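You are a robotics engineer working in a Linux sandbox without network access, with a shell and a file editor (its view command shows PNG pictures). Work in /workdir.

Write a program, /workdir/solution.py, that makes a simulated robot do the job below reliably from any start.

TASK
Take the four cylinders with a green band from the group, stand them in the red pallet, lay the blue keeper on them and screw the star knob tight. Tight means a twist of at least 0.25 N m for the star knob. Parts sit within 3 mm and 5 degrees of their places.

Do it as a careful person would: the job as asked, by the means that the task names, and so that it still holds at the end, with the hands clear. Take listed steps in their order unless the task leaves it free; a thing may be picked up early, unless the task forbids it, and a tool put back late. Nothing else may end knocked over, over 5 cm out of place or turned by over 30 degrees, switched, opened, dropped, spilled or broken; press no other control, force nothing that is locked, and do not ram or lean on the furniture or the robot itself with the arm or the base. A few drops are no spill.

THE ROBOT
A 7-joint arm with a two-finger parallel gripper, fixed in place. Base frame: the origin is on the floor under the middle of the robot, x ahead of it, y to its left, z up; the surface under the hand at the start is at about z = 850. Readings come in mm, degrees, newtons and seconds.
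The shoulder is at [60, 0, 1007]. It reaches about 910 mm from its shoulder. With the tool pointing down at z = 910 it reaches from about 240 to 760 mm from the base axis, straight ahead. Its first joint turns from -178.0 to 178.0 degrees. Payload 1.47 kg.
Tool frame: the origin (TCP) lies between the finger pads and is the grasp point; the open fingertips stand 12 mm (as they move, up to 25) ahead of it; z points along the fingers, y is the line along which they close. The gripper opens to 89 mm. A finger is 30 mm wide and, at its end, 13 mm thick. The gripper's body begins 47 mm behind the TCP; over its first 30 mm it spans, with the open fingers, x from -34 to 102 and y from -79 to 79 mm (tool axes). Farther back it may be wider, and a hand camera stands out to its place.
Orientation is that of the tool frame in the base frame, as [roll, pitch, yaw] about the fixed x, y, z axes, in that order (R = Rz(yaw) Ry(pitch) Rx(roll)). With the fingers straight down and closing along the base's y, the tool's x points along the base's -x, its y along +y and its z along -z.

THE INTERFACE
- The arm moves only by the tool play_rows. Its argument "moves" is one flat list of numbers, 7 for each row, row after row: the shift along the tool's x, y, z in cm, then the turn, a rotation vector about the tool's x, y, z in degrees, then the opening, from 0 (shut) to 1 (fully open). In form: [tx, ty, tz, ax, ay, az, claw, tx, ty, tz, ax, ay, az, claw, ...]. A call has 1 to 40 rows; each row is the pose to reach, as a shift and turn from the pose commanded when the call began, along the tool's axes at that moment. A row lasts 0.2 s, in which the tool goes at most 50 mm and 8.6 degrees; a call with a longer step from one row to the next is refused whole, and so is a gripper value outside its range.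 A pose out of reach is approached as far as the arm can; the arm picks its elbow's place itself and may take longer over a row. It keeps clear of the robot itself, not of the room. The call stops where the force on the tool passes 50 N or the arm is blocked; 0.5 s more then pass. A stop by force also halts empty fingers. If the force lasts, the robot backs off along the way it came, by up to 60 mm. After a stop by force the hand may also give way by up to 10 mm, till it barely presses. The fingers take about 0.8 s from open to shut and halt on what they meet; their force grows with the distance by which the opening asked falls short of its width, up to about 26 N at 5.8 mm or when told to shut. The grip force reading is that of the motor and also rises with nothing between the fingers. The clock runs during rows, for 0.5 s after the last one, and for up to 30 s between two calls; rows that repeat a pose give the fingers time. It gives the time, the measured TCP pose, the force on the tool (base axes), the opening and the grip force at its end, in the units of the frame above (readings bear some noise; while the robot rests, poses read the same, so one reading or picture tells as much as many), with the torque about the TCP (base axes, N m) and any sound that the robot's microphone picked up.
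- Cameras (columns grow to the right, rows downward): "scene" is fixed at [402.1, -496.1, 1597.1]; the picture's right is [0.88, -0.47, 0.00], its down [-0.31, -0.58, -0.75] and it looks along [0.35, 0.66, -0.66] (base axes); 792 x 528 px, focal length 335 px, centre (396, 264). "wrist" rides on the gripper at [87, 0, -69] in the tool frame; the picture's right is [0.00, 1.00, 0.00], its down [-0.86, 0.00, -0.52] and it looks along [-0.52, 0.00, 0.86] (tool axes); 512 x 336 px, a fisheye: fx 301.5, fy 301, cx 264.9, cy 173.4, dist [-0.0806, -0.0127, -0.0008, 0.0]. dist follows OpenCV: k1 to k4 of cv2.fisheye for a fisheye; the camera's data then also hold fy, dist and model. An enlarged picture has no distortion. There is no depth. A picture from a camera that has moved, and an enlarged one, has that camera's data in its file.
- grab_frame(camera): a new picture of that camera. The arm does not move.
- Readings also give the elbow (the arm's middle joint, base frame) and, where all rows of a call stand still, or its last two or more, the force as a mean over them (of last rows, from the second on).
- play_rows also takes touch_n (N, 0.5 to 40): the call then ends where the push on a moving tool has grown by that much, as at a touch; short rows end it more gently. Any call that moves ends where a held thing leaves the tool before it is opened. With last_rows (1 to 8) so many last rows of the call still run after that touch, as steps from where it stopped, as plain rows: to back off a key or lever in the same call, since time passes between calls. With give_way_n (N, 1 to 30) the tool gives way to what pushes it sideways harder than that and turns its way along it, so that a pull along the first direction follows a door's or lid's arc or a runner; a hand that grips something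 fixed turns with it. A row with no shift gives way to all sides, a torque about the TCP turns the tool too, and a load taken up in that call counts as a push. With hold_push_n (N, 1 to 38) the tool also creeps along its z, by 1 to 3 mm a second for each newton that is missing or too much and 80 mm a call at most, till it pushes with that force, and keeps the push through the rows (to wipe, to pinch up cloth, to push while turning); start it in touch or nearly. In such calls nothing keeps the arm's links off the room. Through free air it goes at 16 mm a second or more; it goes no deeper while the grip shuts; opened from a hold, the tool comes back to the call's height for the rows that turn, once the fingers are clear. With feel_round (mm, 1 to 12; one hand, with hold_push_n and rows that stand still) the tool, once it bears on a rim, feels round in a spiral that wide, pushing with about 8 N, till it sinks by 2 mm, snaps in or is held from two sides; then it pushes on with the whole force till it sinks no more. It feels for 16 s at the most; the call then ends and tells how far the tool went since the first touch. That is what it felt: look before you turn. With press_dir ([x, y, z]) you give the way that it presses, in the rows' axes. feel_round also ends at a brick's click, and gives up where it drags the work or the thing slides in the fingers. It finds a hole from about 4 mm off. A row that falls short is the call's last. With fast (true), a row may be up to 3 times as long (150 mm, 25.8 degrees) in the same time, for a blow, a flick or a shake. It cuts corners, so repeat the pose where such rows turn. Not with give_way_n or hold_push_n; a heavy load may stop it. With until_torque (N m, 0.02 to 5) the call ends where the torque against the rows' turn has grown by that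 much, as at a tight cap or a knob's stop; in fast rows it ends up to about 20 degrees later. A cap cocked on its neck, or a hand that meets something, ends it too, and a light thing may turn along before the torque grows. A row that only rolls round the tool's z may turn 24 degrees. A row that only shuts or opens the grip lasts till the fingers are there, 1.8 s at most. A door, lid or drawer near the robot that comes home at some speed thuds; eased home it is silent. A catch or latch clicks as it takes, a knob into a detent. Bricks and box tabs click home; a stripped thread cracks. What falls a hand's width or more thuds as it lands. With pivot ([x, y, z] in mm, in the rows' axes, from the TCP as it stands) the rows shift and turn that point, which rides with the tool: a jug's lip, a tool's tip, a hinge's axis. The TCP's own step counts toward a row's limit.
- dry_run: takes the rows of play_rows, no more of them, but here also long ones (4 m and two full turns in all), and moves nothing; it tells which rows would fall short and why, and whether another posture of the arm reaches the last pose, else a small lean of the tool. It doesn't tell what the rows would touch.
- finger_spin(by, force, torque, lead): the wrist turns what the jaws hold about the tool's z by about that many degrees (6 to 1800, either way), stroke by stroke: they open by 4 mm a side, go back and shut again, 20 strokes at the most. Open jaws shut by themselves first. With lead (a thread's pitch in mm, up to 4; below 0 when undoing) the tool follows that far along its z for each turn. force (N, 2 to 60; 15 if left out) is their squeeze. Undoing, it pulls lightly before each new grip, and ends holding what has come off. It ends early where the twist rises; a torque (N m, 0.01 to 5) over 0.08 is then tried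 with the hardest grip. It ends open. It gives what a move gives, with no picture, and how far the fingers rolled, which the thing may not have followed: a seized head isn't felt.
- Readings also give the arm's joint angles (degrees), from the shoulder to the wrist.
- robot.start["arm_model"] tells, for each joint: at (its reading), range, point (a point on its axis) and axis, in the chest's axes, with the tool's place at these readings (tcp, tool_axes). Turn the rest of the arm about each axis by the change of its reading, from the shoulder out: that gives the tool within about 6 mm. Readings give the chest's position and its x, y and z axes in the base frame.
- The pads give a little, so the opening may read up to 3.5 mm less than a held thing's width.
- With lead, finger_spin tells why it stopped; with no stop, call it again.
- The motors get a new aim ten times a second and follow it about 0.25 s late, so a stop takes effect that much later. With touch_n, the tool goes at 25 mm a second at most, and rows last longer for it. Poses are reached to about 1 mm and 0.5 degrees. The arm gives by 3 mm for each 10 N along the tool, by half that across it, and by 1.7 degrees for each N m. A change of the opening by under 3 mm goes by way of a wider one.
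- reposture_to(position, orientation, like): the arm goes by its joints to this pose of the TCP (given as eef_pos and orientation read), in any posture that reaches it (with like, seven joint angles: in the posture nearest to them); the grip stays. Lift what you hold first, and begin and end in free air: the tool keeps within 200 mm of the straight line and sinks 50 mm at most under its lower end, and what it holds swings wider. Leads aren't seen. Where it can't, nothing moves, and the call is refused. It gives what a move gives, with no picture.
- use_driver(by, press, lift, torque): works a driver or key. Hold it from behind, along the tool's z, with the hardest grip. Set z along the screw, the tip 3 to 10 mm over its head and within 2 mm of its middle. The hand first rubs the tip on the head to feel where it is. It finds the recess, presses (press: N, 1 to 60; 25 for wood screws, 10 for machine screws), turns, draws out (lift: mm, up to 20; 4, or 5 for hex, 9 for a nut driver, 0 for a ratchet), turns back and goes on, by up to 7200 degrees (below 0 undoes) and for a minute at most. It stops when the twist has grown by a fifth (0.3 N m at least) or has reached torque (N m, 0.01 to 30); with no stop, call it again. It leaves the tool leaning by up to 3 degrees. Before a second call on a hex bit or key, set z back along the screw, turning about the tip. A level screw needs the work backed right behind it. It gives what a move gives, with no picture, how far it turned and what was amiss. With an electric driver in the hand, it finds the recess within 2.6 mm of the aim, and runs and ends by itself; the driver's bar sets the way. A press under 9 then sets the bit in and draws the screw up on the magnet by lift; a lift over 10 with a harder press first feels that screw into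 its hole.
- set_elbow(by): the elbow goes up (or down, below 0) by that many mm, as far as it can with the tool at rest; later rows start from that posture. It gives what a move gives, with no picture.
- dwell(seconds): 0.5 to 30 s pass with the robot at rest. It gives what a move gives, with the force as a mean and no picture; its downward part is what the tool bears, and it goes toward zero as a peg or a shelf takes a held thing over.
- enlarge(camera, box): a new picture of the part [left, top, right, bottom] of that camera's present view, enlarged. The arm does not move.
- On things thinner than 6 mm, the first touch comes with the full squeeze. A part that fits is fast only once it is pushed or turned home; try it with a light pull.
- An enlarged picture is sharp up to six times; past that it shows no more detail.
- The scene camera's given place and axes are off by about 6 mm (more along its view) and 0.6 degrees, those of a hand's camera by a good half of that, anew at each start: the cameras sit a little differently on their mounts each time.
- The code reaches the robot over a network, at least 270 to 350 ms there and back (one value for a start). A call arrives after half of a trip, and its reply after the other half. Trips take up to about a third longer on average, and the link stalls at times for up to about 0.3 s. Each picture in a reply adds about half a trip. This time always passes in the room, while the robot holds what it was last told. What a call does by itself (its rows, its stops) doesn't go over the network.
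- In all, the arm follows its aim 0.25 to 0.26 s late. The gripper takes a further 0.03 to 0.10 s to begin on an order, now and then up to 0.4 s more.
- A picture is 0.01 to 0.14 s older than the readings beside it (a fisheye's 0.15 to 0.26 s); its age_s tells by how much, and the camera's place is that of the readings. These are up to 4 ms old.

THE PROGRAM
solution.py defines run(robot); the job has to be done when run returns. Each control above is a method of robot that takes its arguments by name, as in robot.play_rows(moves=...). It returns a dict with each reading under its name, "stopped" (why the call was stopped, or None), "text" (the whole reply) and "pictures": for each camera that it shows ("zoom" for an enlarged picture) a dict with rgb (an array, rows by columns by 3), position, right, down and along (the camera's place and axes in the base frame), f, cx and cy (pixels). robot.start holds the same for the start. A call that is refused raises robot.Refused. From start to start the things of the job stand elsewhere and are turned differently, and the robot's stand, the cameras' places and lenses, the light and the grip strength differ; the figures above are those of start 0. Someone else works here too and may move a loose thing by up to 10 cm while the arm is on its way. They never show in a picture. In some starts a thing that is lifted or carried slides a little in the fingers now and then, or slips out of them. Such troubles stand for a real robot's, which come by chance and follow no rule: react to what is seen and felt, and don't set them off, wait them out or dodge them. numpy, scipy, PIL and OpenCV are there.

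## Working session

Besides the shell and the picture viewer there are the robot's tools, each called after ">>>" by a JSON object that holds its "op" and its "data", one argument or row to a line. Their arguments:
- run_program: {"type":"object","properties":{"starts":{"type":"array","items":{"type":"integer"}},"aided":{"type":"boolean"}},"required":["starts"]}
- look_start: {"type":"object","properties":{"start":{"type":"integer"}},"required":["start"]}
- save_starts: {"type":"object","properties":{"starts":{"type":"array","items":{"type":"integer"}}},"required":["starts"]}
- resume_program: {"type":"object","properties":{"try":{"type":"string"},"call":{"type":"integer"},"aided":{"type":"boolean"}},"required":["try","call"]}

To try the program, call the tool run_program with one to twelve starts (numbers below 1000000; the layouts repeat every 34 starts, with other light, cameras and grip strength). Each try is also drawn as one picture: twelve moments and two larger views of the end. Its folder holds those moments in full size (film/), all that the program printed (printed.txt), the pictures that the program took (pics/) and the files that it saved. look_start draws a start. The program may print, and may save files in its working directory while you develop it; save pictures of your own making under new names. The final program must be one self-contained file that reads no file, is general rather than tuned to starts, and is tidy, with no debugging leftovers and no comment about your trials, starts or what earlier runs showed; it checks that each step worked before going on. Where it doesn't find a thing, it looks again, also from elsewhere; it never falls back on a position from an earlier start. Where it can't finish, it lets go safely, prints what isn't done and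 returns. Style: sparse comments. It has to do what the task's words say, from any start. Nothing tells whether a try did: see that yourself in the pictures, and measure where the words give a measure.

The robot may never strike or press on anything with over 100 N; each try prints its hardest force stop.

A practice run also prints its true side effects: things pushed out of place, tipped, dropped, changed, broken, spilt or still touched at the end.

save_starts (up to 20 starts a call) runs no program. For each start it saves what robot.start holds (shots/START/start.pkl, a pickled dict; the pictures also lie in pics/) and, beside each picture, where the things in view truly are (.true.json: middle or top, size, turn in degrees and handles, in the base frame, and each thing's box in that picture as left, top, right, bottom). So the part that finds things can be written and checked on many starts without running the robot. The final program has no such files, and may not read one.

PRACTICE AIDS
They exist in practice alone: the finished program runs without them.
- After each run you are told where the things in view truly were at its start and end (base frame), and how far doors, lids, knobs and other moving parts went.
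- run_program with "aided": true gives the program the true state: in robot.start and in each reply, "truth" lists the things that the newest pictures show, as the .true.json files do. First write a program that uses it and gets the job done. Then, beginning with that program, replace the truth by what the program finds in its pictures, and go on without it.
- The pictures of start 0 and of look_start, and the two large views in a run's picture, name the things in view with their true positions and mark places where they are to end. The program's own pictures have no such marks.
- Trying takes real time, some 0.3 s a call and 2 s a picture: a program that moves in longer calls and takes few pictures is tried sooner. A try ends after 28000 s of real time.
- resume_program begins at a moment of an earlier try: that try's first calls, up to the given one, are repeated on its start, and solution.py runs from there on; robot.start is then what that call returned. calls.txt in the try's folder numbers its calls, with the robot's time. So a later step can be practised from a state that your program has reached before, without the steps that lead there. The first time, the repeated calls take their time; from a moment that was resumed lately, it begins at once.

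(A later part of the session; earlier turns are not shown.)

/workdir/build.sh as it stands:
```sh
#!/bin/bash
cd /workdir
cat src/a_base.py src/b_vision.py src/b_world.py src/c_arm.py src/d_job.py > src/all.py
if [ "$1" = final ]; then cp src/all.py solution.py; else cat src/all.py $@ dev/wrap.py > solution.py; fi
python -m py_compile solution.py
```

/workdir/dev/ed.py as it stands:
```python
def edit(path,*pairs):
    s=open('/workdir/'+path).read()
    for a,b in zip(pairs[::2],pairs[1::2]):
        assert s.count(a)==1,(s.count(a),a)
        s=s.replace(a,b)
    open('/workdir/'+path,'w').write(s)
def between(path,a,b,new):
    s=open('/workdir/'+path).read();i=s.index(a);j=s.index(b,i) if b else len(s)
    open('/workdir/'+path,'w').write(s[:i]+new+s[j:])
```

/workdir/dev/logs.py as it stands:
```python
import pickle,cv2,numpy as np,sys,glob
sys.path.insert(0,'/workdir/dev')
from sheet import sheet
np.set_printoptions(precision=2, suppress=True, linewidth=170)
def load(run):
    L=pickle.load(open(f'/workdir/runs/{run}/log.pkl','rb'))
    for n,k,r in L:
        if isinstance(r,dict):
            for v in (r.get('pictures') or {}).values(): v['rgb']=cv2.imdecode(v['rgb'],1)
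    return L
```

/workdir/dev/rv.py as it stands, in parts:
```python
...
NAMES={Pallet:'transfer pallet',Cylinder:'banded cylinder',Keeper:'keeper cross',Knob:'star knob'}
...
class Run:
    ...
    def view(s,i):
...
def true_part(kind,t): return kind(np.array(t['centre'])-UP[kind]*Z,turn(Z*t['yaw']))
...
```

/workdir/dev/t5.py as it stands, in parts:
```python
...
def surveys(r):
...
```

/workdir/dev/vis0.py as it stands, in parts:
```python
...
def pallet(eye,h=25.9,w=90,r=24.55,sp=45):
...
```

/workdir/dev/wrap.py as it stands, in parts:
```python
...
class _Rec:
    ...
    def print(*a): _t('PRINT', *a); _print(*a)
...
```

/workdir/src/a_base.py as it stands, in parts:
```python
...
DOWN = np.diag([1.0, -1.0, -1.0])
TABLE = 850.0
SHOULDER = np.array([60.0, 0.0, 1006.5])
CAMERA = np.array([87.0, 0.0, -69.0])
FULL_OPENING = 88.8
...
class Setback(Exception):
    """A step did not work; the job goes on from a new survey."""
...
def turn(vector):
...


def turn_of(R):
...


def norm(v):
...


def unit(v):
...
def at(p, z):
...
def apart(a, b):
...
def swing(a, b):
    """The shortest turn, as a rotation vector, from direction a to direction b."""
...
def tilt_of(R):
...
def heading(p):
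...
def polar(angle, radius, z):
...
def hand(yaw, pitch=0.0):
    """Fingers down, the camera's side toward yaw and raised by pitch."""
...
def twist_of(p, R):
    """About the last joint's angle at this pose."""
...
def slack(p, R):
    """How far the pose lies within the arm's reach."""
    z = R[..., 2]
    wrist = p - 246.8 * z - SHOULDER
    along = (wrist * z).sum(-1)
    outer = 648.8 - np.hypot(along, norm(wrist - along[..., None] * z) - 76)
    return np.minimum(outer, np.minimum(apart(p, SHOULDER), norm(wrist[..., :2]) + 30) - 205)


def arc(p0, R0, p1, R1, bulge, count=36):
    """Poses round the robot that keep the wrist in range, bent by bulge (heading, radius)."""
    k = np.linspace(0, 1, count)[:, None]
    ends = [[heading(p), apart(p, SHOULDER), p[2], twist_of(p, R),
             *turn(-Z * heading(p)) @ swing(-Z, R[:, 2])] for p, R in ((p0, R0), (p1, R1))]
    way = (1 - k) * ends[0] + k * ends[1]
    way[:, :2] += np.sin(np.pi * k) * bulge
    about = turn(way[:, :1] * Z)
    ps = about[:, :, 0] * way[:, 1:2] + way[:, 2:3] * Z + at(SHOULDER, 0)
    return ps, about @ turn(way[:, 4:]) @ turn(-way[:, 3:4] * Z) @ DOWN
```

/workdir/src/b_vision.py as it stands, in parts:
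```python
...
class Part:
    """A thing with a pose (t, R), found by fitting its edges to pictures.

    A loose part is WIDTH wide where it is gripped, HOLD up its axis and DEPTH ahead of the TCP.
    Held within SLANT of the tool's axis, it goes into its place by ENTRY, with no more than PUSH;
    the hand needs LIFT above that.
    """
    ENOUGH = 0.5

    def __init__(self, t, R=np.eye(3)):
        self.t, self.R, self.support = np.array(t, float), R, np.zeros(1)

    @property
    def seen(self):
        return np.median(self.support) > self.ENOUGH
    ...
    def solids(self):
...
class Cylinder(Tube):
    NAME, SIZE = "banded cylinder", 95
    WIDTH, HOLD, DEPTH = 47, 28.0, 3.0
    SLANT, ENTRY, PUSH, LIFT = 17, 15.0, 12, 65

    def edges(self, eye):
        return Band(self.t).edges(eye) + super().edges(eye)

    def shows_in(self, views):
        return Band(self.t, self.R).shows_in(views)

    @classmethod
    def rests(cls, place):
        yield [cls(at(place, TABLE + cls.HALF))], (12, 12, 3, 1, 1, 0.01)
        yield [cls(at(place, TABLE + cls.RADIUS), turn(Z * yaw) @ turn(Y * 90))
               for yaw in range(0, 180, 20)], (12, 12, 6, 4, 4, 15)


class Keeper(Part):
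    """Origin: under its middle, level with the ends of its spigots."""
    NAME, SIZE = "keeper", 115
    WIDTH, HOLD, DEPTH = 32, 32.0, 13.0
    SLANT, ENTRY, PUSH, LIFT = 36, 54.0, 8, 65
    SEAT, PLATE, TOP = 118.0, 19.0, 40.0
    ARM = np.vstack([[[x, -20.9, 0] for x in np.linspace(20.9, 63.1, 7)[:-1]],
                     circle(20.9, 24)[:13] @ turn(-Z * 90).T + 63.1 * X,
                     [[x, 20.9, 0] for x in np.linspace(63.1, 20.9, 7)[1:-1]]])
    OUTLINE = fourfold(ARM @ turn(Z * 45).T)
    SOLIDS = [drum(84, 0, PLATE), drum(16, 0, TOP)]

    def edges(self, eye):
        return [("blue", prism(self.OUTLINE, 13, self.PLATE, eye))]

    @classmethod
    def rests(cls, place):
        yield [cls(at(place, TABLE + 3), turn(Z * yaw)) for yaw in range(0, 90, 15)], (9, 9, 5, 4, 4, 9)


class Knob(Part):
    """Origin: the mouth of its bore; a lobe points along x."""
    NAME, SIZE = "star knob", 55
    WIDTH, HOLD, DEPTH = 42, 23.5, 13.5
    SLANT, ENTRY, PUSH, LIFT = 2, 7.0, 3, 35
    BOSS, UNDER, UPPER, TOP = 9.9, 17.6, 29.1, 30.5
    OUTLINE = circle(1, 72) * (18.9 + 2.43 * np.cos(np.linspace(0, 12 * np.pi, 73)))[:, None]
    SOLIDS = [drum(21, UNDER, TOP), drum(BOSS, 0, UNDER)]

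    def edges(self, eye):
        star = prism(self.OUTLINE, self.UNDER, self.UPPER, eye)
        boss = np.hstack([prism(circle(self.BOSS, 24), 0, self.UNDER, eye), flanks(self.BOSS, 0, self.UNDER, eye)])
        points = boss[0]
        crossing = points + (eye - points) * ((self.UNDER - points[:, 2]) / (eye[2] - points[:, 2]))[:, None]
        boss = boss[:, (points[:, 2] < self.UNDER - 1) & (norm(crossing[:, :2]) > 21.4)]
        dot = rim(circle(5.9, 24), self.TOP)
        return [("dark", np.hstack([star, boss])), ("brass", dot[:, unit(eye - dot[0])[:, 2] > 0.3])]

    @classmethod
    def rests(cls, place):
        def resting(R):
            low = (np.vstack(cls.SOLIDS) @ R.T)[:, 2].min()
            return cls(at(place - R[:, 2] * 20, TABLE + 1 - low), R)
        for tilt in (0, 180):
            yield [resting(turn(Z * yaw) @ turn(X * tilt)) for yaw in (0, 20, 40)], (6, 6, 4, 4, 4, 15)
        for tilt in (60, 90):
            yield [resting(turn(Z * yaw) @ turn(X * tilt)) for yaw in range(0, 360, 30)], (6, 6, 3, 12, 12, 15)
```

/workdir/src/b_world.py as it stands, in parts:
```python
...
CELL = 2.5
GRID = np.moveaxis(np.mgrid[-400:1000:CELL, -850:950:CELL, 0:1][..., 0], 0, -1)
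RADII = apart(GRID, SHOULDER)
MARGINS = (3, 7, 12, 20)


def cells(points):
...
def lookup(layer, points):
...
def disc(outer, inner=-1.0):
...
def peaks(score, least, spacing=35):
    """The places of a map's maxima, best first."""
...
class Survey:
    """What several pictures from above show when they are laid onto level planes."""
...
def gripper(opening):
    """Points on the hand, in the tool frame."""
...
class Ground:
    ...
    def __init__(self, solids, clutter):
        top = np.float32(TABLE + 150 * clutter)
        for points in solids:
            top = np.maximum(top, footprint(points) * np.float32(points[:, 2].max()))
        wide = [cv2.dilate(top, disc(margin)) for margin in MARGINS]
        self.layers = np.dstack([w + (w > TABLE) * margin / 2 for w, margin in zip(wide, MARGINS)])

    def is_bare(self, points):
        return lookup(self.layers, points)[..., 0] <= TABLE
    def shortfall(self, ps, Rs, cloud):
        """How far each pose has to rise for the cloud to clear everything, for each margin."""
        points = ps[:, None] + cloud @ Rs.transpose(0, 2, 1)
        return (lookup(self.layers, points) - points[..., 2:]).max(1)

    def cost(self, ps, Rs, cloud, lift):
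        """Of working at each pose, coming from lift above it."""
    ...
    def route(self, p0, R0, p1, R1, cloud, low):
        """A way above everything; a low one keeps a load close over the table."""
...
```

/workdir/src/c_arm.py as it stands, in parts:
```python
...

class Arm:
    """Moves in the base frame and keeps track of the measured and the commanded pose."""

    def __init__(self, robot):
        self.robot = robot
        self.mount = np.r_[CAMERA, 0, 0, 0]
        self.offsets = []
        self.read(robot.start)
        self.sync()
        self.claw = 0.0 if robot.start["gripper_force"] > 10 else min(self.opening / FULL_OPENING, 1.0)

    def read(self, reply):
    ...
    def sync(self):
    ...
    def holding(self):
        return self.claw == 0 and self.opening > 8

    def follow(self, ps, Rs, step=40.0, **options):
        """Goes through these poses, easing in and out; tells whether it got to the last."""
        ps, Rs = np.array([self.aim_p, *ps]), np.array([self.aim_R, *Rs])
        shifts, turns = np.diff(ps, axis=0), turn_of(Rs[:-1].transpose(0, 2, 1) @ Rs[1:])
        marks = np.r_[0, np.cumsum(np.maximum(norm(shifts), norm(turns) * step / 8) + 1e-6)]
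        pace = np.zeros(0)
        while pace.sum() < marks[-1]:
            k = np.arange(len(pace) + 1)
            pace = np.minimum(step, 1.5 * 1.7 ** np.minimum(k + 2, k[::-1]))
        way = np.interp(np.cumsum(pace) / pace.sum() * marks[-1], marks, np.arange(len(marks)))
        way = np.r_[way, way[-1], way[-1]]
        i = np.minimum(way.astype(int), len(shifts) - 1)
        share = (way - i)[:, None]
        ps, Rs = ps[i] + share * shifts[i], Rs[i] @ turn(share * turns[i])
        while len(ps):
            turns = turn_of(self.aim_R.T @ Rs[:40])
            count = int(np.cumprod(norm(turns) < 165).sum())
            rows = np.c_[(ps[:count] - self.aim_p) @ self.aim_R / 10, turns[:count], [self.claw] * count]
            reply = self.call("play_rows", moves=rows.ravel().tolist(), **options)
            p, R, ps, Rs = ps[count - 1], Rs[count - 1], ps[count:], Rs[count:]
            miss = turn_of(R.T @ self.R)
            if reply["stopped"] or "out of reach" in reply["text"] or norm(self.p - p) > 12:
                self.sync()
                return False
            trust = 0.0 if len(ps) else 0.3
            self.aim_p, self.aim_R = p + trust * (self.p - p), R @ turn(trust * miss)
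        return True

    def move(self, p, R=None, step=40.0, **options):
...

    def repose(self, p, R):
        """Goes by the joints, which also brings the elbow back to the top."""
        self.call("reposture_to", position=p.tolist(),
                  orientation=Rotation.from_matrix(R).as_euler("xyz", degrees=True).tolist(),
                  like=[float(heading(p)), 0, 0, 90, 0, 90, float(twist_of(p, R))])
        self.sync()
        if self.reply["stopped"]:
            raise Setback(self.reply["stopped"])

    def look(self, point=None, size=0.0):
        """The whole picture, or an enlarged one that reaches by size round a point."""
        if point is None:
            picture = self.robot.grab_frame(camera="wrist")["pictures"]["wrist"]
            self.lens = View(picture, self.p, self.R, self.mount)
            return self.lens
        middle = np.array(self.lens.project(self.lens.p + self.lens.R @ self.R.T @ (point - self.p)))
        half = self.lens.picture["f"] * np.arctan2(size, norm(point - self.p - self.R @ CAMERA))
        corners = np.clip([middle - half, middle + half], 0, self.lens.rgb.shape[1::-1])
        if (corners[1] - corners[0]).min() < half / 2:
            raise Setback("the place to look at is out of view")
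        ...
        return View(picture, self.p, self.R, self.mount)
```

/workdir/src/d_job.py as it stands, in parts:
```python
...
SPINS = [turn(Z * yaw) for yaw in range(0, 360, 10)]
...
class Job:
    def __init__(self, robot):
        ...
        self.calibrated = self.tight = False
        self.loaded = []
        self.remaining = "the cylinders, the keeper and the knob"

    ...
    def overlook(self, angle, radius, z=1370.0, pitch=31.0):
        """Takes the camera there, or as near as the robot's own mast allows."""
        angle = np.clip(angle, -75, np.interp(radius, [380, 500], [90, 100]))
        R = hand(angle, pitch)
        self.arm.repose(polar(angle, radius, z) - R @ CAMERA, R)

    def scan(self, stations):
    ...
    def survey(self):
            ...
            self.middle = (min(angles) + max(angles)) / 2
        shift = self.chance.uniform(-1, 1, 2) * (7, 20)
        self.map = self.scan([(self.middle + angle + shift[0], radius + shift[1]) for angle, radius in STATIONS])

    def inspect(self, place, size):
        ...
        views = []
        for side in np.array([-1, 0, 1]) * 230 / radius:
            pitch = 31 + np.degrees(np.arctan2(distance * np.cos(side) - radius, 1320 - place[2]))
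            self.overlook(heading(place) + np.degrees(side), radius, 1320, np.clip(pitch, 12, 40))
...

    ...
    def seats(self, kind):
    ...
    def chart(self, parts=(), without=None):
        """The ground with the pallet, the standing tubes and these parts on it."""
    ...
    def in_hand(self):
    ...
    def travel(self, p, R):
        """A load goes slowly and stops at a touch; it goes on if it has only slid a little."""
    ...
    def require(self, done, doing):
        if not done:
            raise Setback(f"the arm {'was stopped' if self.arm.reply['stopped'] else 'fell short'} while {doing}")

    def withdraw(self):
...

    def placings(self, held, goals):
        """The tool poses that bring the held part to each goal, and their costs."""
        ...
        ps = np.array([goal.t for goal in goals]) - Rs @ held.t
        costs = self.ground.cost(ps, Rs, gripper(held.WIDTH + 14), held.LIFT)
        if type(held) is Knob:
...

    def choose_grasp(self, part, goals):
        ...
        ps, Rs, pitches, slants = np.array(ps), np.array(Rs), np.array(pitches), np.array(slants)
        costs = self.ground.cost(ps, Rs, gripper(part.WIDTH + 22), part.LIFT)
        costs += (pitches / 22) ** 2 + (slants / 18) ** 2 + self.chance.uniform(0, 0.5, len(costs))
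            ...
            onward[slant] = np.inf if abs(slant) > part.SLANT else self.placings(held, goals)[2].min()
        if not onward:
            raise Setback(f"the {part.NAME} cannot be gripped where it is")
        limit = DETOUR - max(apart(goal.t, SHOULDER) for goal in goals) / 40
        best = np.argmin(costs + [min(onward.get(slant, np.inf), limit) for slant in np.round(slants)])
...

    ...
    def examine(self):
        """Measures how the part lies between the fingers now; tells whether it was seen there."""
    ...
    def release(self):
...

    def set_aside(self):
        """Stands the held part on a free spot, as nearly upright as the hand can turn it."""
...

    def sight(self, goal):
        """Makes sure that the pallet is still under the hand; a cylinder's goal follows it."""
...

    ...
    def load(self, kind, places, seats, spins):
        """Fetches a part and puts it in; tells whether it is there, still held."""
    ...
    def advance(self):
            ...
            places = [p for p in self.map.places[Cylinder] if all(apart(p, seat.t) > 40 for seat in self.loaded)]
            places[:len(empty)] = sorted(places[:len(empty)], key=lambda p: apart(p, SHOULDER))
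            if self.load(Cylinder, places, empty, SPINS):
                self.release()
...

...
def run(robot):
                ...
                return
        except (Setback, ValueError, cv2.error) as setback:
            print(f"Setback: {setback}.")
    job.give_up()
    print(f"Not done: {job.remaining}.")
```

```bash
cd /workdir/dev && cat > e1.py <<'E'
from ed import *
edit('src/a_base.py','''def arc(p0''','''def forearm(p, R):
    """Points along the forearm, from the wrist to about where the elbow is."""
    z = R[..., 2]
    wrist = p - HAND * z - SHOULDER
    wrist = wrist - OFFSET * unit(wrist - (wrist * z).sum(-1)[..., None] * z)
    u, span = unit(wrist), norm(wrist)[..., None]
    along = (span ** 2 + UPPER_ARM ** 2 - FOREARM ** 2) / (2 * span)
    elbow = along * u + 0.8 * np.sqrt(np.maximum(UPPER_ARM ** 2 - along ** 2, 0)) * unit(Z - u[..., 2:] * u)
    return np.moveaxis(SHOULDER + np.linspace(wrist, elbow, 6), 0, -2)


def arc(p0''',
'wrist = p - 246.8 * z - SHOULDER\n    along','wrist = p - HAND * z - SHOULDER\n    along',
'outer = 648.8 - np.hypot(along, norm(wrist - along[..., None] * z) - 76)','outer = UPPER_ARM + FOREARM - np.hypot(along, norm(wrist - along[..., None] * z) - OFFSET)',
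'CAMERA = ','UPPER_ARM, FOREARM, OFFSET, HAND = 297.6, 351.2, 76.0, 246.8\nCAMERA = ')
edit('src/b_world.py','''        self.layers = np.dstack([w + (w > TABLE) * margin / 2 for w, margin in zip(wide, MARGINS)])
''','''        self.layers = np.dstack([w + (w > TABLE) * margin / 2 for w, margin in zip(wide, MARGINS)])
        self.under_arm = cv2.dilate(top, disc(ARM_RADIUS + 15)) + ARM_RADIUS
''','''        return (lookup(self.layers, points) - points[..., 2:]).max(1)
''','''        arm = forearm(ps, Rs)
        return np.maximum((lookup(self.layers, points) - points[..., 2:]).max(1),
                          (lookup(self.under_arm, arm) - arm[..., 2]).max(1)[:, None] + np.array(MARGINS) / 2)
''','''for the cloud to clear everything, for each margin."""''','''for the cloud and the arm to clear everything, for each margin."""''',
'MARGINS = (3, 7, 12, 20)\n','MARGINS = (3, 7, 12, 20)\nARM_RADIUS = 82\n')
edit('src/c_arm.py','''        return self.claw == 0 and self.opening > 8''','''        return self.claw == 0 and self.opening > 8 and self.reply["gripper_force"] > 4''',
'''        ps, Rs = np.array([self.aim_p, *ps]), np.array([self.aim_R, *Rs])
''','''        self.target = ps[-1], Rs[-1]
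        ps, Rs = np.array([self.aim_p, *ps]), np.array([self.aim_R, *Rs])
''','''        self.offsets = []
''','''        self.offsets = []
        self.target = self.lens = None
''',
'''            if reply["stopped"] or "out of reach" in reply["text"] or norm(self.p - p) > 12:''',
'''            if reply["stopped"] or norm(self.p - p) > 12 or any(sign in reply["text"] for sign in HINDERED):''',
'''class Arm:''','''HINDERED = ("out of reach", "leant on")


class Arm:''')
between('src/c_arm.py','    def repose(','    def look(','''    def repose(self, p, R):
        """Goes by the joints, which also brings the elbow back to the top; tells whether there was a way."""
        try:
            self.read(self.robot.reposture_to(
                position=p.tolist(), orientation=Rotation.from_matrix(R).as_euler("xyz", degrees=True).tolist(),
                like=[float(heading(p)), 0, 0, 90, 0, 90, float(twist_of(p, R))]))
        except self.robot.Refused:
            return False
        self.sync()
        if self.reply["stopped"]:
            raise Setback(self.reply["stopped"])
        return True

''')
edit('src/d_job.py','''        angle = np.clip(angle, -75, np.interp(radius, [380, 500], [90, 100]))
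        R = hand(angle, pitch)
        self.arm.repose(polar(angle, radius, z) - R @ CAMERA, R)
''','''        angle = np.clip(angle, -75, np.interp(radius, [380, 500], [88, 100]))
        for inward, outward in ((0, 0), (6, 15), (14, 30), (28, 0)):
            yaw = angle - np.sign(angle) * inward
            R = hand(yaw, pitch)
            if self.arm.repose(polar(yaw, radius + outward, z) - R @ CAMERA, R):
                return
        raise Setback("the camera cannot be brought to its place")
''',
'''        self.loaded = []
''','''        self.loaded, self.misses = [], []
''',
'''        if not done:
            raise''','''        if not done:
            self.misses.append(self.arm.target)
            raise''',
'''    def placings(self''','''    def costs(self, ps, Rs, opening, lift):
        """Of working at each pose; those near a pose that the arm has missed cost more."""
        costs = self.ground.cost(ps, Rs, gripper(opening), lift)
        for p, R in self.misses:
            costs += 6 * (apart(ps, p) < 45) * np.exp(-(norm(turn_of(R.T @ Rs)) / 35) ** 2)
        return costs

    def placings(self''',
'self.ground.cost(ps, Rs, gripper(held.WIDTH + 14), held.LIFT)','self.costs(ps, Rs, held.WIDTH + 14, held.LIFT)',
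'self.ground.cost(ps, Rs, gripper(part.WIDTH + 22), part.LIFT)','self.costs(ps, Rs, part.WIDTH + 22, part.LIFT)')
between('src/d_job.py','    def set_aside(','    def sight(','''    def choose_spot(self):
        """A tool pose that sets the held part on free ground, as nearly upright as the hand can turn it."""
        arm, held, part = self.arm, self.held, self.in_hand()
        free = self.map.bare * self.ground.is_bare(GRID)
        room = cv2.distanceTransform(free, cv2.DIST_L2, 5) * CELL - norm(held.SOLIDS[0][:, :2]).max()
        merit = np.minimum(room, 70) * 3 - apart(GRID, part.t) - 3 * np.maximum(abs(RADII - 480) - 140, 0)
        spots = peaks(np.float32(np.where(room > 15, merit, -1e4)), -1e3, 50)[:5]
        upright = turn(swing(part.R[:, 2], Z)) @ part.R
        for tilt in held.TILTS if spots else ():
            R = turn(unit(at(arm.R[:, 1], 0)) * tilt) @ upright
            low = (np.vstack(held.SOLIDS) @ R.T)[:, 2].min()
            goals = [type(held)(at(spot, TABLE - low + 4), spin @ R) for spot in spots for spin in SPINS]
            ps, Rs, costs = self.placings(held, goals)
            costs += apart(ps, arm.p) / 25 + abs(twist_of(ps, Rs) - twist_of(arm.p, arm.R)) / 100
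            costs += [np.inf if not self.ground.is_bare(goal.solids()[0]).all() else 0 for goal in goals]
            if abs(tilt) > 20:
                # A part that lies across the arm's way is the easiest to stand up.
                costs += [6 * abs(goal.R[:, 2] @ unit(at(goal.t - SHOULDER, 0))) for goal in goals]
                costs += self.chance.uniform(0, 4, len(costs))
            costs[tilt_of(Rs @ DOWN) > 62] = np.inf
            if np.isfinite(costs.min()):
                return ps[costs.argmin()], Rs[costs.argmin()], tilt
        raise Setback(f"there is no free spot for the {held.NAME}")

    def set_aside(self):
        arm = self.arm
        p, R, tilt = self.choose_spot()
        self.travel(p + 22 * Z, R)
        self.examine()
        if not tilt:
            R = turn(swing(self.in_hand().R[:, 2], Z)) @ arm.R
            self.require(arm.move(arm.aim_p, R, step=10), "aligning")
        arm.move(p - 30 * Z, R, step=1.5, touch_n=4)
        self.release()

''')
edit('src/b_vision.py','''    the hand needs LIFT above that.
''','''    the hand needs LIFT above that. It may be set down at any of the TILTS.
''','''17, 15.0, 12, 65
''','''17, 15.0, 12, 65
    TILTS = (0, 10, -10, 90, -90)
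''','''36, 54.0, 8, 65
''','''36, 54.0, 8, 65
    TILTS = (0, 10, -10, 20, -20)
''','''2, 7.0, 3, 35
''','''2, 7.0, 3, 35
    TILTS = (0, 10, -10, 60, -60, 75, -75, 90, -90)
''')
E
python e1.py && cd .. && ./build.sh && cd dev && cat > p1.py <<'E'
from t5 import *
import pickle,glob,os,types,multiprocessing as mp
LAY=pickle.load(open('layouts.pkl','rb'))
def setup(name):
    r=Run(name);g=surveys(r)[0];S=Survey([r.view(i) for i in g]);lay=LAY[int(name.split('start')[1])%34]
    class Rb: start=r.L[0][2]
    J=Job(Rb);J.map=S;J.pallet=true_part(Pallet,[t for t in lay if t['name']==NAMES[Pallet]][0])
    return J,lay
def goals_of(J,kind):
    if kind is Cylinder: return [Cylinder(s.t,sp) for s in J.seats(Cylinder)[len(J.loaded):] for sp in SPINS]
    if kind is Keeper: return [Keeper(s.t,sp@s.R) for s in J.seats(Keeper) for sp in SPINS[::9]]
    return [Knob(s.t,sp) for s in J.seats(Knob) for sp in SPINS]
def chain(J,part,n=6):
    kind=type(part);goals=goals_of(J,kind);log=[]
    for k in range(n):
        try:
            J.ground=J.chart(without=part);p,R,held=J.choose_grasp(part,goals)
            J.arm.p,J.arm.R,J.held=p+26*Z,R,held
            log.append(f'{tilt_of(R@DOWN):.0f}')
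            ps,Rs,c=J.placings(held,goals)
            if np.isfinite(c.min()) and tilt_of(held.R@DOWN)<=kind.SLANT+4:
                J.ground.route(J.arm.p,R,ps[c.argmin()]+(kind.ENTRY+12)*Z,Rs[c.argmin()],np.vstack([gripper(kind.WIDTH)]+held.solids()),True);return True,log
            p2,R2,tilt=J.choose_spot();J.ground.route(J.arm.p,R,p2+22*Z,R2,np.vstack([gripper(kind.WIDTH)]+held.solids()),True)
            part=kind(p2+R2@held.t-4*Z,R2@held.R);log[-1]+=f'>{tilt}'
            if abs(tilt)<20: part=kind(at(part.t,TABLE+(59 if kind is Cylinder else 1)),turn(swing(part.R[:,2],Z))@part.R)
        except Setback as e: return False,log+[str(e)[-32:]]
    return False,log
def one(name):
    J,lay=setup(name);out=[name[4:]];rng=np.random.default_rng(1)
    cyl=sorted([true_part(Cylinder,t) for t in lay if t['name']==NAMES[Cylinder]],key=lambda c:apart(c.t,SHOULDER))
    for i,c in enumerate(cyl):
        J.loaded=J.seats(Cylinder)[:i];ok,log=chain(J,c);out.append('/'.join(log)+'' if ok else 'FAIL'+str(log))
        J.map.tubes=[t for t in J.map.tubes if apart(t.t,c.t)>30]
    lying=[]
    for k in range(NL):
        c=cyl[rng.integers(4)];J.loaded=J.seats(Cylinder)[:3];G=J.chart()
        for _ in range(50):
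            t=c.t+(J.pallet.t-c.t)*rng.uniform(0,.5)+rng.normal(0,50,3);part=Cylinder(at(t,TABLE+23.5),turn(Z*rng.uniform(0,360))@turn(Y*90))
            if G.is_bare(part.solids()[0]).all(): break
        ok,log=chain(J,part);lying.append('/'.join(log) if ok else f'FAIL r{apart(part.t,SHOULDER):.0f}'+str(log))
    for kind in (Keeper,Knob):
        J.loaded=J.seats(Cylinder)+(J.seats(Keeper) if kind is Knob else [])
        ok,log=chain(J,true_part(kind,[t for t in lay if t['name']==NAMES[kind]][0]));out.append('/'.join(log) if ok else 'FAIL'+str(log))
        J.map.places[Keeper]=[]
    return ' '.join(out)+' | '+'  '.join(lying)
NL=int(sys.argv[1]) if __name__=='__main__' else 0
if __name__=='__main__':
    names={int(d.split('start')[1])%34:os.path.basename(d) for d in sorted(glob.glob('../runs/0[23][0-9]_*')) if os.path.exists(d+'/log.pkl') and d[8:11]>='024'}
    print(len(names))
    with mp.Pool(min(8,os.cpu_count())) as P:
        for s in P.imap(one,[names[k] for k in sorted(names)]): print(s)
E
nproc; time OMP_NUM_THREADS=1 timeout 550 python p1.py 4 2>&1 | grep -v Warn | cut -c1-220
```

```text
2
31
start102 0 0 0 20 0 0 | 15>90/25>-10/0  30>0/0  15>90/45>0/0  30>0/0
start103 0 0 0 0 0 0 | 50>0/0  30>0/0  10>90/55>0/0  25>-10/10
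start104 0 0 0 15 0 0 | 35>0/0  50>0/0  20>10/0  35>0/0
start105 0 0 5 20 0 0 | 45>0/0  45>0/0  20>10/0  45>0/0
start106 0 0 0 5 0 0 | 50>0/5  55>0/5  35>0/5  35>0/5
start107 0 0 0 10 0 0 | 50>0/5  50>0/5  20>10/5  30>0/5
start108 0 0 0 20 10 0 | 5>90/35>0/0  45>0/0  5>90/45>0/0  20>-10/0
start109 0 0 5 15 0 0 | 30>0/5  55>0/0  20>10/5  25>10/0
start110 0 0 0 5 0 0 | 25>10/0  35>0/0  10>90/55>0/0  45>0/0
start111 0 0 5 0 0 0 | 35>0/0  35>0/0  30>0/10  25>-10/0
start112 0 0 0 0 0 0 | 50>0/0  50>0/0  35>0/0  45>0/0
start113 0 0 0 0 0 0 | 15>90/55>0/0  35>0/0  5>-90/55>0/0  25>10/0
start12 0 0 10 15 0 0 | FAIL r552['er cannot be gripped where it is']  55>0/5  25>10/5  20>10/5
start47 0 0 0 20 0 0 | 25>10/5  35>0/5  10>90/45>0/5  35>0/5
start14 0 0 0 5 0 0 | FAIL r541['er cannot be gripped where it is']  25>10/0  55>0/5  50>0/5
start49 0 0 0 10 0 0 | 25>-10/10  55>0/10  10>-90/30>0/10  10>-90/30>0/10
start16 0 0 0 25>0/10 0 0 | 50>0/0  25>10/10  50>0/0  20>10/10
start51 0 0 0 15 0 0 | FAIL r597['er cannot be gripped where it is']  FAIL r506['er cannot be gripped where it is']  10>90/55>0/5  FAIL r499['er cannot be gripped where it is']
start52 0 0 0 10 0 0 | 35>0/10  50>0/10  20>10/10  20>-10/10
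start53 0 0 0 10 0 0 | 15>-90/35>0/10  35>0/10  25>10/10  5>90/55>0/10
start54 0 0 0 15 0 0 | 20>10/0  35>0/0  30>0/0  15>90/55>0/0
start21 0 0 0 0 0 0 | 5>90/50>0/0  45>0/0  20>-10/0  55>0/0
start56 0 0 0 10 0 0 | 20>10/0  20>-10/0  15>90/45>0/0  5>90/40>0/0
start57 0 5 5 15 0 0 | 5>90/50>0/5  15>-90/45>0/5  20>10/5  10>90/55>0/5
start58 0 0 0 5 0 0 | 25>-10/5  35>0/5  20>-10/10  35>0/5
start59 0 5 10 15 0 0 | FAIL r526['er cannot be gripped where it is']  10>90/35>0/0  5>90/35>0/0  15>90/35>0/0
start60 0 0 0 15 0 0 | 25>10/10  5>90/25>-10/10  15>90/30>0/10  10>90/25>10/5
start61 0 0 0 10 0 0 | 50>0/0  60>0/0  10>-90/40>0/0  55>0/0
start28 0 0 5 25>0/10 0 0 | 20>10/5  55>0/5  5>90/15>90/15>90/15>90/20>10/10  20>-10/5
start63 0 0 0 25>0/5 0 0 | 35>0/5  45>0/5  20>10/5  45>0/5
start64 0 0 0 15 0 0 | 35>0/0  45>0/0  15>90/45>0/10  35>0/0
real	6m7.029s
user	11m10.920s
sys	0m24.968s
```

```bash
cd /workdir/dev && cat > e1.py <<'E'
from ed import *
edit('src/d_job.py','''        shift = self.chance.uniform(-1, 1, 2) * (7, 20)
''','''        shift = self.chance.uniform(-1, 1, 2) * (7, 20) * min(1 + self.stalls / 2, 3)
''','''        for side in np.array([-1, 0, 1]) * 230 / radius:
''','''        for side in (np.array([-230, 0, 230]) + self.chance.uniform(-20, 20, 3) * min(self.stalls, 4)) / radius:
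''','''        self.loaded, self.misses = [], []
''','''        self.loaded, self.misses = [], []
        self.stalls = 0
''','''        if not onward:
''','''        if not onward:
            self.misses.append((part.t, DOWN))
''','''            places[:len(empty)] = sorted(places[:len(empty)], key=lambda p: apart(p, SHOULDER))
''','''            places[:len(empty)] = sorted(places[:len(empty)], key=lambda p: (
                sum(apart(p, miss) < 70 for miss, _ in self.misses), apart(p, SHOULDER)))
''','''                return
        except (Setback, ValueError, cv2.error) as setback:
''','''                return
            job.stalls = 0
        except (Setback, ValueError, cv2.error) as setback:
            job.stalls += 1
''')
E
python e1.py && cd .. && ./build.sh && cd dev && python - <<'E'
from rv import *
import glob,os
for d in sorted(glob.glob('../runs/0[23][7890]_*')):
    try: r=Run(os.path.basename(d))
    except Exception: continue
    for i,(n,k,rep) in enumerate(r.L):
        if n=='play_rows' and isinstance(rep,dict) and k['moves'][-1]==0 and rep['opening']>8 and rep['gripper_force']<15: print(d[8:],i,rep['opening'],rep['gripper_force'],(rep['stopped'] or '')[:60])
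E
```

```text
027_start49 58 49.1 0.0 stopped in row 3: the force on the tool changed by as much a
028_start41 153 49.1 0.1 stopped in row 4: the force on the tool changed by as much a
028_start41 252 49.6 0.2 stopped in row 2: the force on the tool changed by as much a
028_start64 154 51.5 0.3 stopped in row 5: the force on the tool changed by as much a
028_start64 159 47.5 0.1 stopped in row 7: the force on the tool changed by as much a
028_start64 250 48.8 0.4 stopped in row 14: the force on the tool changed by as much 
029_start0 202 49.1 0.2 stopped in row 14: the force on the tool changed by as much 
029_start0 243 54.1 0.1 stopped in row 3: the force on the tool changed by as much a
029_start1 215 49.2 0.1 stopped in row 7: the force on the tool changed by as much a
030_start102 231 46.1 0.0 stopped in row 9: the force on the tool changed by as much a
```

>>> {"op": "run_program", "data": {
  "starts": [136,142,114,115,116,117,118,119,120,121,122,123]
}}

```text
start 136: the program ran to its end; ended at 997 s after 370 calls; force stops 0; side effects: none; picture: runs/031_start136/film.png
truly, at the start (base frame, mm): transfer pallet middle [186.0, 324.0, 936.0], turned 77.0 degrees; banded cylinder middle [324.0, 483.0, 909.0], turned 151.0 degrees; banded cylinder middle [544.0, 306.0, 909.0], turned 142.0 degrees; banded cylinder middle [363.0, 696.0, 909.0], turned 90.0 degrees; banded cylinder middle [184.0, 575.0, 909.0], turned -93.0 degrees; keeper cross middle [403.0, 110.0, 874.0], turned -20.0 degrees; star knob middle [549.0, 103.0, 869.0], turned -30.0 degrees; black cylinder middle [490.0, 443.0, 909.0], turned 66.0 degrees; black cylinder middle [488.0, 517.0, 909.0], turned 29.0 degrees; black cylinder middle [484.0, 590.0,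 909.0], turned -8.0 degrees; black cylinder middle [564.0, 443.0, 909.0], turned 103.0 degrees; black cylinder middle [560.0, 517.0, 909.0], turned 140.0 degrees; black cylinder middle [484.0, 666.0, 909.0], turned -45.0 degrees
truly, at the end (base frame, mm): transfer pallet middle [186.0, 324.0, 936.0], turned 77.0 degrees; banded cylinder middle [241.0, 357.0, 921.0], turned 160.0 degrees; banded cylinder middle [154.0, 379.0, 921.0], turned 164.0 degrees; banded cylinder middle [131.0, 292.0, 921.0], turned 101.0 degrees; banded cylinder middle [219.0, 271.0, 921.0], turned 67.0 degrees; keeper cross middle [185.0, 325.0, 988.0], turned -14.0 degrees; star knob middle [186.0, 324.0, 1023.0], turned 133.0 degrees
Done: four cylinders and the keeper are on the pallet, and the knob is tight.

start 142: the program ran to its end; ended at 1383 s after 569 calls; force stops 0; side effects: none; picture: runs/031_start142/film.png
truly, at the start (base frame, mm): transfer pallet middle [192.0, 398.0, 936.0], turned 105.0 degrees; banded cylinder middle [-7.0, 744.0, 909.0], turned 146.0 degrees; banded cylinder middle [112.0, 634.0, 909.0], turned 133.0 degrees; banded cylinder middle [372.0, 352.0, 909.0], turned -116.0 degrees; banded cylinder middle [166.0, 554.0, 909.0], turned 161.0 degrees; keeper cross middle [448.0, 613.0, 872.0], turned -133.0 degrees; star knob middle [557.0, 399.0, 865.0], turned 97.0 degrees
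truly, at the end (base frame, mm): transfer pallet middle [192.0, 398.0, 936.0], turned 105.0 degrees; banded cylinder middle [160.0, 343.0, 921.0], turned 136.0 degrees; banded cylinder middle [223.0, 453.0, 921.0], turned 42.0 degrees; banded cylinder middle [137.0, 430.0, 921.0], turned -66.0 degrees; banded cylinder middle [246.0, 366.0, 921.0], turned 51.0 degrees; keeper cross middle [191.0, 398.0, 988.0], turned -165.0 degrees; star knob middle [192.0, 398.0, 1023.0], turned 133.0 degrees
Setback: the banded cylinder is no longer where it was.
Setback: the arm was stopped while carrying the banded cylinder.
Setback: the banded cylinder has slid down onto the table.
Setback: the banded cylinder has slid down onto the table.
Setback: the banded cylinder has slid down onto the table.
Done: four cylinders and the keeper are on the pallet, and the knob is tight.

start 114: the program ran to its end; ended at 1177 s after 460 calls; force stops 0; side effects: none; picture: runs/031_start114/film.png
truly, at the start (base frame, mm): transfer pallet middle [200.0, 393.0, 936.0], turned 150.0 degrees; banded cylinder middle [313.0, 656.0, 909.0], turned -150.0 degrees; banded cylinder middle [633.0, 370.0, 909.0], turned 140.0 degrees; banded cylinder middle [444.0, 365.0, 909.0], turned 22.0 degrees; banded cylinder middle [248.0, 598.0, 909.0], turned -130.0 degrees; keeper cross middle [364.0, 209.0, 872.0], turned 41.0 degrees; star knob middle [567.0, 156.0, 869.0], turned 44.0 degrees; keeper tray middle [521.0, 182.0, 857.0], turned -52.0 degrees
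truly, at the end (base frame, mm): transfer pallet middle [200.0, 393.0, 936.0], turned 150.0 degrees; banded cylinder middle [216.0, 332.0, 921.0], turned -69.0 degrees; banded cylinder middle [139.0, 376.0, 921.0], turned 80.0 degrees; banded cylinder middle [184.0, 453.0, 921.0], turned 44.0 degrees; banded cylinder middle [263.0, 410.0, 921.0], turned 169.0 degrees; keeper cross middle [200.0, 393.0, 988.0], turned 60.0 degrees; star knob middle [200.0, 393.0, 1023.0], turned -47.0 degrees
Setback: the star knob has left the fingers.
Done: four cylinders and the keeper are on the pallet, and the knob is tight.

start 115: the program ran to its end; ended at 1320 s after 526 calls; force stops 0; side effects: none; picture: runs/031_start115/film.png
truly, at the start (base frame, mm): transfer pallet middle [373.0, 291.0, 936.0], turned -168.0 degrees; banded cylinder middle [636.0, 489.0, 909.0], turned 95.0 degrees; banded cylinder middle [625.0, 89.0, 909.0], turned 76.0 degrees; banded cylinder middle [545.0, 268.0, 909.0], turned 61.0 degrees; banded cylinder middle [636.0, 262.0, 909.0], turned 91.0 degrees; keeper cross middle [349.0, -25.0, 874.0], turned -121.0 degrees; star knob middle [574.0, -8.0, 865.0], turned 153.0 degrees; keeper tray middle [386.0, 18.0, 857.0], turned -78.0 degrees; black cylinder middle [660.0, 167.0, 909.0], turned 21.0 degrees; black cylinder middle [712.0, 114.0, 909.0], turned 58.0 degrees; black cylinder middle [710.0, 220.0, 909.0], turned -16.0 degrees
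truly, at the end (base frame, mm): transfer pallet middle [373.0, 291.0, 936.0], turned -168.0 degrees; banded cylinder middle [338.0, 237.0, 921.0], turned 142.0 degrees; banded cylinder middle [426.0, 255.0, 921.0], turned -4.0 degrees; banded cylinder middle [407.0, 343.0, 921.0], turned 51.0 degrees; banded cylinder middle [319.0, 326.0, 921.0], turned -176.0 degrees; keeper cross middle [373.0, 290.0, 988.0], turned -168.0 degrees; star knob middle [373.0, 291.0, 1023.0], turned -77.0 degrees
Setback: the banded cylinder is no longer where it was.
Setback: the banded cylinder has slid down onto the table.
Setback: the banded cylinder has slid down onto the table.
Done: four cylinders and the keeper are on the pallet, and the knob is tight.

start 116: the program ran to its end; ended at 957 s after 362 calls; force stops 0; side effects: none; picture: runs/031_start116/film.png
truly, at the start (base frame, mm): transfer pallet middle [427.0, 135.0, 936.0], turned -15.0 degrees; banded cylinder middle [657.0, -26.0, 909.0], turned 44.0 degrees; banded cylinder middle [628.0, 80.0, 909.0], turned 75.0 degrees; banded cylinder middle [710.0, 149.0, 909.0], turned 127.0 degrees; banded cylinder middle [623.0, 174.0, 909.0], turned -164.0 degrees; keeper cross middle [628.0, -156.0, 873.0], turned -70.0 degrees; star knob middle [434.0, -417.0, 865.0], turned 48.0 degrees; keeper tray middle [548.0, -230.0, 857.0], turned -90.0 degrees
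truly, at the end (base frame, mm): transfer pallet middle [427.0, 135.0, 936.0], turned -15.0 degrees; banded cylinder middle [395.0, 190.0, 921.0], turned -176.0 degrees; banded cylinder middle [481.0, 168.0, 921.0], turned 54.0 degrees; banded cylinder middle [371.0, 103.0, 921.0], turned -91.0 degrees; banded cylinder middle [457.0, 80.0, 921.0], turned 107.0 degrees; keeper cross middle [426.0, 135.0, 988.0], turned -15.0 degrees; star knob middle [427.0, 135.0, 1023.0], turned -97.0 degrees
Done: four cylinders and the keeper are on the pallet, and the knob is tight.

start 117: the program ran to its end; ended at 1031 s after 397 calls; force stops 0; side effects: none; picture: runs/031_start117/film.png
truly, at the start (base frame, mm): transfer pallet middle [337.0, 327.0, 936.0], turned 119.0 degrees; banded cylinder middle [403.0, 578.0, 909.0], turned -93.0 degrees; banded cylinder middle [444.0, 477.0, 909.0], turned -53.0 degrees; banded cylinder middle [501.0, 441.0, 909.0], turned 133.0 degrees; banded cylinder middle [576.0, 367.0, 909.0], turned 121.0 degrees; keeper cross middle [669.0, 86.0, 872.0], turned -74.0 degrees; star knob middle [684.0, 294.0, 865.0], turned -169.0 degrees; keeper tray middle [517.0, 111.0, 857.0], turned -38.0 degrees
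truly, at the end (base frame, mm): transfer pallet middle [337.0, 327.0, 936.0], turned 119.0 degrees; banded cylinder middle [318.0, 266.0, 921.0], turned 25.0 degrees; banded cylinder middle [354.0, 388.0, 921.0], turned 27.0 degrees; banded cylinder middle [397.0, 310.0, 921.0], turned 33.0 degrees; banded cylinder middle [276.0, 346.0, 921.0], turned -99.0 degrees; keeper cross middle [336.0, 328.0, 988.0], turned 29.0 degrees; star knob middle [337.0, 327.0, 1023.0], turned -126.0 degrees
Setback: the banded cylinder is no longer where it was.
Done: four cylinders and the keeper are on the pallet, and the knob is tight.

start 118: the program ran to its end; ended at 1096 s after 416 calls; force stops 0; side effects: none; picture: runs/031_start118/film.png
truly, at the start (base frame, mm): transfer pallet middle [364.0, 112.0, 936.0], turned 115.0 degrees; banded cylinder middle [662.0, 173.0, 909.0], turned 63.0 degrees; banded cylinder middle [439.0, 272.0, 909.0], turned 174.0 degrees; banded cylinder middle [532.0, 18.0, 909.0], turned -154.0 degrees; banded cylinder middle [764.0, 295.0, 909.0], turned 107.0 degrees; keeper cross middle [359.0, -329.0, 872.0], turned 100.0 degrees; star knob middle [581.0, -168.0, 865.0], turned 171.0 degrees
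truly, at the end (base frame, mm): transfer pallet middle [364.0, 112.0, 936.0], turned 115.0 degrees; banded cylinder middle [341.0, 53.0, 921.0], turned -17.0 degrees; banded cylinder middle [423.0, 89.0, 921.0], turned 114.0 degrees; banded cylinder middle [386.0, 170.0, 921.0], turned -114.0 degrees; banded cylinder middle [305.0, 134.0, 921.0], turned -152.0 degrees; keeper cross middle [364.0, 112.0, 988.0], turned -156.0 degrees; star knob middle [364.0, 112.0, 1023.0], turned -36.0 degrees
Done: four cylinders and the keeper are on the pallet, and the knob is tight.

start 119: the program ran to its end; ended at 961 s after 366 calls; force stops 0; side effects: none; picture: runs/031_start119/film.png
truly, at the start (base frame, mm): transfer pallet middle [253.0, 321.0, 936.0], turned 141.0 degrees; banded cylinder middle [164.0, 516.0, 909.0], turned 72.0 degrees; banded cylinder middle [542.0, 321.0, 909.0], turned 69.0 degrees; banded cylinder middle [368.0, 446.0, 909.0], turned -71.0 degrees; banded cylinder middle [358.0, 642.0, 909.0], turned 104.0 degrees; keeper cross middle [409.0, 145.0, 874.0], turned -5.0 degrees; star knob middle [529.0, -45.0, 865.0], turned -15.0 degrees; keeper tray middle [456.0, 177.0, 857.0], turned -43.0 degrees; black cylinder middle [490.0, 443.0, 909.0], turned 66.0 degrees; black cylinder middle [564.0, 443.0, 909.0], turned 103.0 degrees
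truly, at the end (base frame, mm): transfer pallet middle [253.0, 321.0, 936.0], turned 141.0 degrees; banded cylinder middle [247.0, 383.0, 921.0], turned 72.0 degrees; banded cylinder middle [190.0, 314.0, 921.0], turned -81.0 degrees; banded cylinder middle [317.0, 328.0, 921.0], turned -161.0 degrees; banded cylinder middle [260.0, 258.0, 921.0], turned 94.0 degrees; keeper cross middle [253.0, 321.0, 988.0], turned -39.0 degrees; star knob middle [253.0, 321.0, 1023.0], turned -176.0 degrees
Done: four cylinders and the keeper are on the pallet, and the knob is tight.

start 120: the program ran to its end; ended at 1575 s after 670 calls; force stops 0; side effects: none; picture: runs/031_start120/film.png
truly, at the start (base frame, mm): transfer pallet middle [268.0, 325.0, 936.0], turned -62.0 degrees; banded cylinder middle [312.0, 615.0, 909.0], turned 61.0 degrees; banded cylinder middle [449.0, 420.0, 909.0], turned 136.0 degrees; banded cylinder middle [533.0, 356.0, 909.0], turned -105.0 degrees; banded cylinder middle [420.0, 546.0, 909.0], turned 33.0 degrees; keeper cross middle [477.0, 157.0, 873.0], turned 65.0 degrees; star knob middle [592.0, 294.0, 865.0], turned -56.0 degrees
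truly, at the end (base frame, mm): transfer pallet middle [268.0, 325.0, 936.0], turned -62.0 degrees; banded cylinder middle [248.0, 264.0, 921.0], turned 47.0 degrees; banded cylinder middle [287.0, 385.0, 921.0], turned 116.0 degrees; banded cylinder middle [328.0, 306.0, 921.0], turned -128.0 degrees; banded cylinder middle [207.0, 345.0, 921.0], turned 124.0 degrees; keeper cross middle [268.0, 324.0, 988.0], turned 27.0 degrees; star knob middle [268.0, 325.0, 1023.0], turned 125.0 degrees
Setback: the banded cylinder has slid down onto the table.
Setback: the banded cylinder has slid down onto the table.
Setback: the banded cylinder has slid down onto the table.
Setback: the banded cylinder has slid down onto the table.
Setback: the keeper has left the fingers.
Done: four cylinders and the keeper are on the pallet, and the knob is tight.

start 121: the program ran to its end; ended at 946 s after 366 calls; force stops 0; side effects: none; picture: runs/031_start121/film.png
truly, at the start (base frame, mm): transfer pallet middle [196.0, 323.0, 936.0], turned -65.0 degrees; banded cylinder middle [367.0, 620.0, 909.0], turned -102.0 degrees; banded cylinder middle [419.0, 307.0, 909.0], turned -56.0 degrees; banded cylinder middle [298.0, 472.0, 909.0], turned -64.0 degrees; banded cylinder middle [399.0, 460.0, 909.0], turned 118.0 degrees; keeper cross middle [499.0, 113.0, 873.0], turned -114.0 degrees; star knob middle [568.0, -21.0, 869.0], turned -101.0 degrees; keeper tray middle [488.0, 37.0, 857.0], turned -19.0 degrees; black cylinder middle [525.0, 408.0, 909.0], turned 66.0 degrees; black cylinder middle [523.0, 481.0, 909.0], turned 29.0 degrees; black cylinder middle [596.0, 482.0, 909.0], turned 140.0 degrees
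truly, at the end (base frame, mm): transfer pallet middle [196.0, 323.0, 936.0], turned -65.0 degrees; banded cylinder middle [175.0, 263.0, 921.0], turned -130.0 degrees; banded cylinder middle [218.0, 382.0, 921.0], turned -36.0 degrees; banded cylinder middle [255.0, 300.0, 921.0], turned -104.0 degrees; banded cylinder middle [137.0, 345.0, 921.0], turned -52.0 degrees; keeper cross middle [196.0, 323.0, 988.0], turned -155.0 degrees; star knob middle [196.0, 323.0, 1023.0], turned 73.0 degrees
Done: four cylinders and the keeper are on the pallet, and the knob is tight.

start 122: the program ran to its end; ended at 1106 s after 437 calls; force stops 0; side effects: none; picture: runs/031_start122/film.png
truly, at the start (base frame, mm): transfer pallet middle [238.0, 358.0, 936.0], turned 43.0 degrees; banded cylinder middle [404.0, 440.0, 909.0], turned 145.0 degrees; banded cylinder middle [159.0, 528.0, 909.0], turned 95.0 degrees; banded cylinder middle [359.0, 585.0, 909.0], turned -14.0 degrees; banded cylinder middle [217.0, 711.0, 909.0], turned -159.0 degrees; keeper cross middle [380.0, 174.0, 873.0], turned -58.0 degrees; star knob middle [535.0, 273.0, 869.0], turned 41.0 degrees; black cylinder middle [490.0, 514.0, 909.0], turned 66.0 degrees; keeper tray middle [483.0, 219.0, 857.0], turned -51.0 degrees; black cylinder middle [488.0, 587.0, 909.0], turned 29.0 degrees; black cylinder middle [563.0, 513.0, 909.0], turned 103.0 degrees; black cylinder middle [560.0, 588.0, 909.0], turned 140.0 degrees; black cylinder middle [484.0, 660.0, 909.0], turned -8.0 degrees
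truly, at the end (base frame, mm): transfer pallet middle [238.0, 358.0, 936.0], turned 43.0 degrees; banded cylinder middle [302.0, 355.0, 921.0], turned 54.0 degrees; banded cylinder middle [242.0, 422.0, 921.0], turned 95.0 degrees; banded cylinder middle [174.0, 360.0, 921.0], turned 7.0 degrees; banded cylinder middle [235.0, 294.0, 921.0], turned -28.0 degrees; keeper cross middle [238.0, 358.0, 988.0], turned -48.0 degrees; star knob middle [238.0, 358.0, 1023.0], turned -175.0 degrees
Setback: the banded cylinder is no longer where it was.
Setback: the banded cylinder has slid down onto the table.
Done: four cylinders and the keeper are on the pallet, and the knob is tight.

start 123: the program ran to its end; ended at 987 s after 366 calls; force stops 0; side effects: none; picture: runs/031_start123/film.png
truly, at the start (base frame, mm): transfer pallet middle [408.0, 65.0, 936.0], turned 56.0 degrees; banded cylinder middle [643.0, 247.0, 909.0], turned -161.0 degrees; banded cylinder middle [596.0, 68.0, 909.0], turned -149.0 degrees; banded cylinder middle [620.0, -13.0, 909.0], turned 158.0 degrees; banded cylinder middle [670.0, 148.0, 909.0], turned -22.0 degrees; keeper cross middle [634.0, -241.0, 871.0], turned 81.0 degrees; star knob middle [500.0, -341.0, 869.0], turned 14.0 degrees; black cylinder middle [710.0, -83.0, 909.0], turned 21.0 degrees; black cylinder middle [760.0, -30.0, 909.0], turned -16.0 degrees
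truly, at the end (base frame, mm): transfer pallet middle [408.0, 65.0, 936.0], turned 56.0 degrees; banded cylinder middle [347.0, 53.0, 921.0], turned 159.0 degrees; banded cylinder middle [470.0, 78.0, 921.0], turned -98.0 degrees; banded cylinder middle [397.0, 127.0, 921.0], turned -132.0 degrees; banded cylinder middle [419.0, 3.0, 921.0], turned -82.0 degrees; keeper cross middle [408.0, 65.0, 988.0], turned 146.0 degrees; star knob middle [408.0, 65.0, 1023.0], turned 118.0 degrees
Done: four cylinders and the keeper are on the pallet, and the knob is tight.
```

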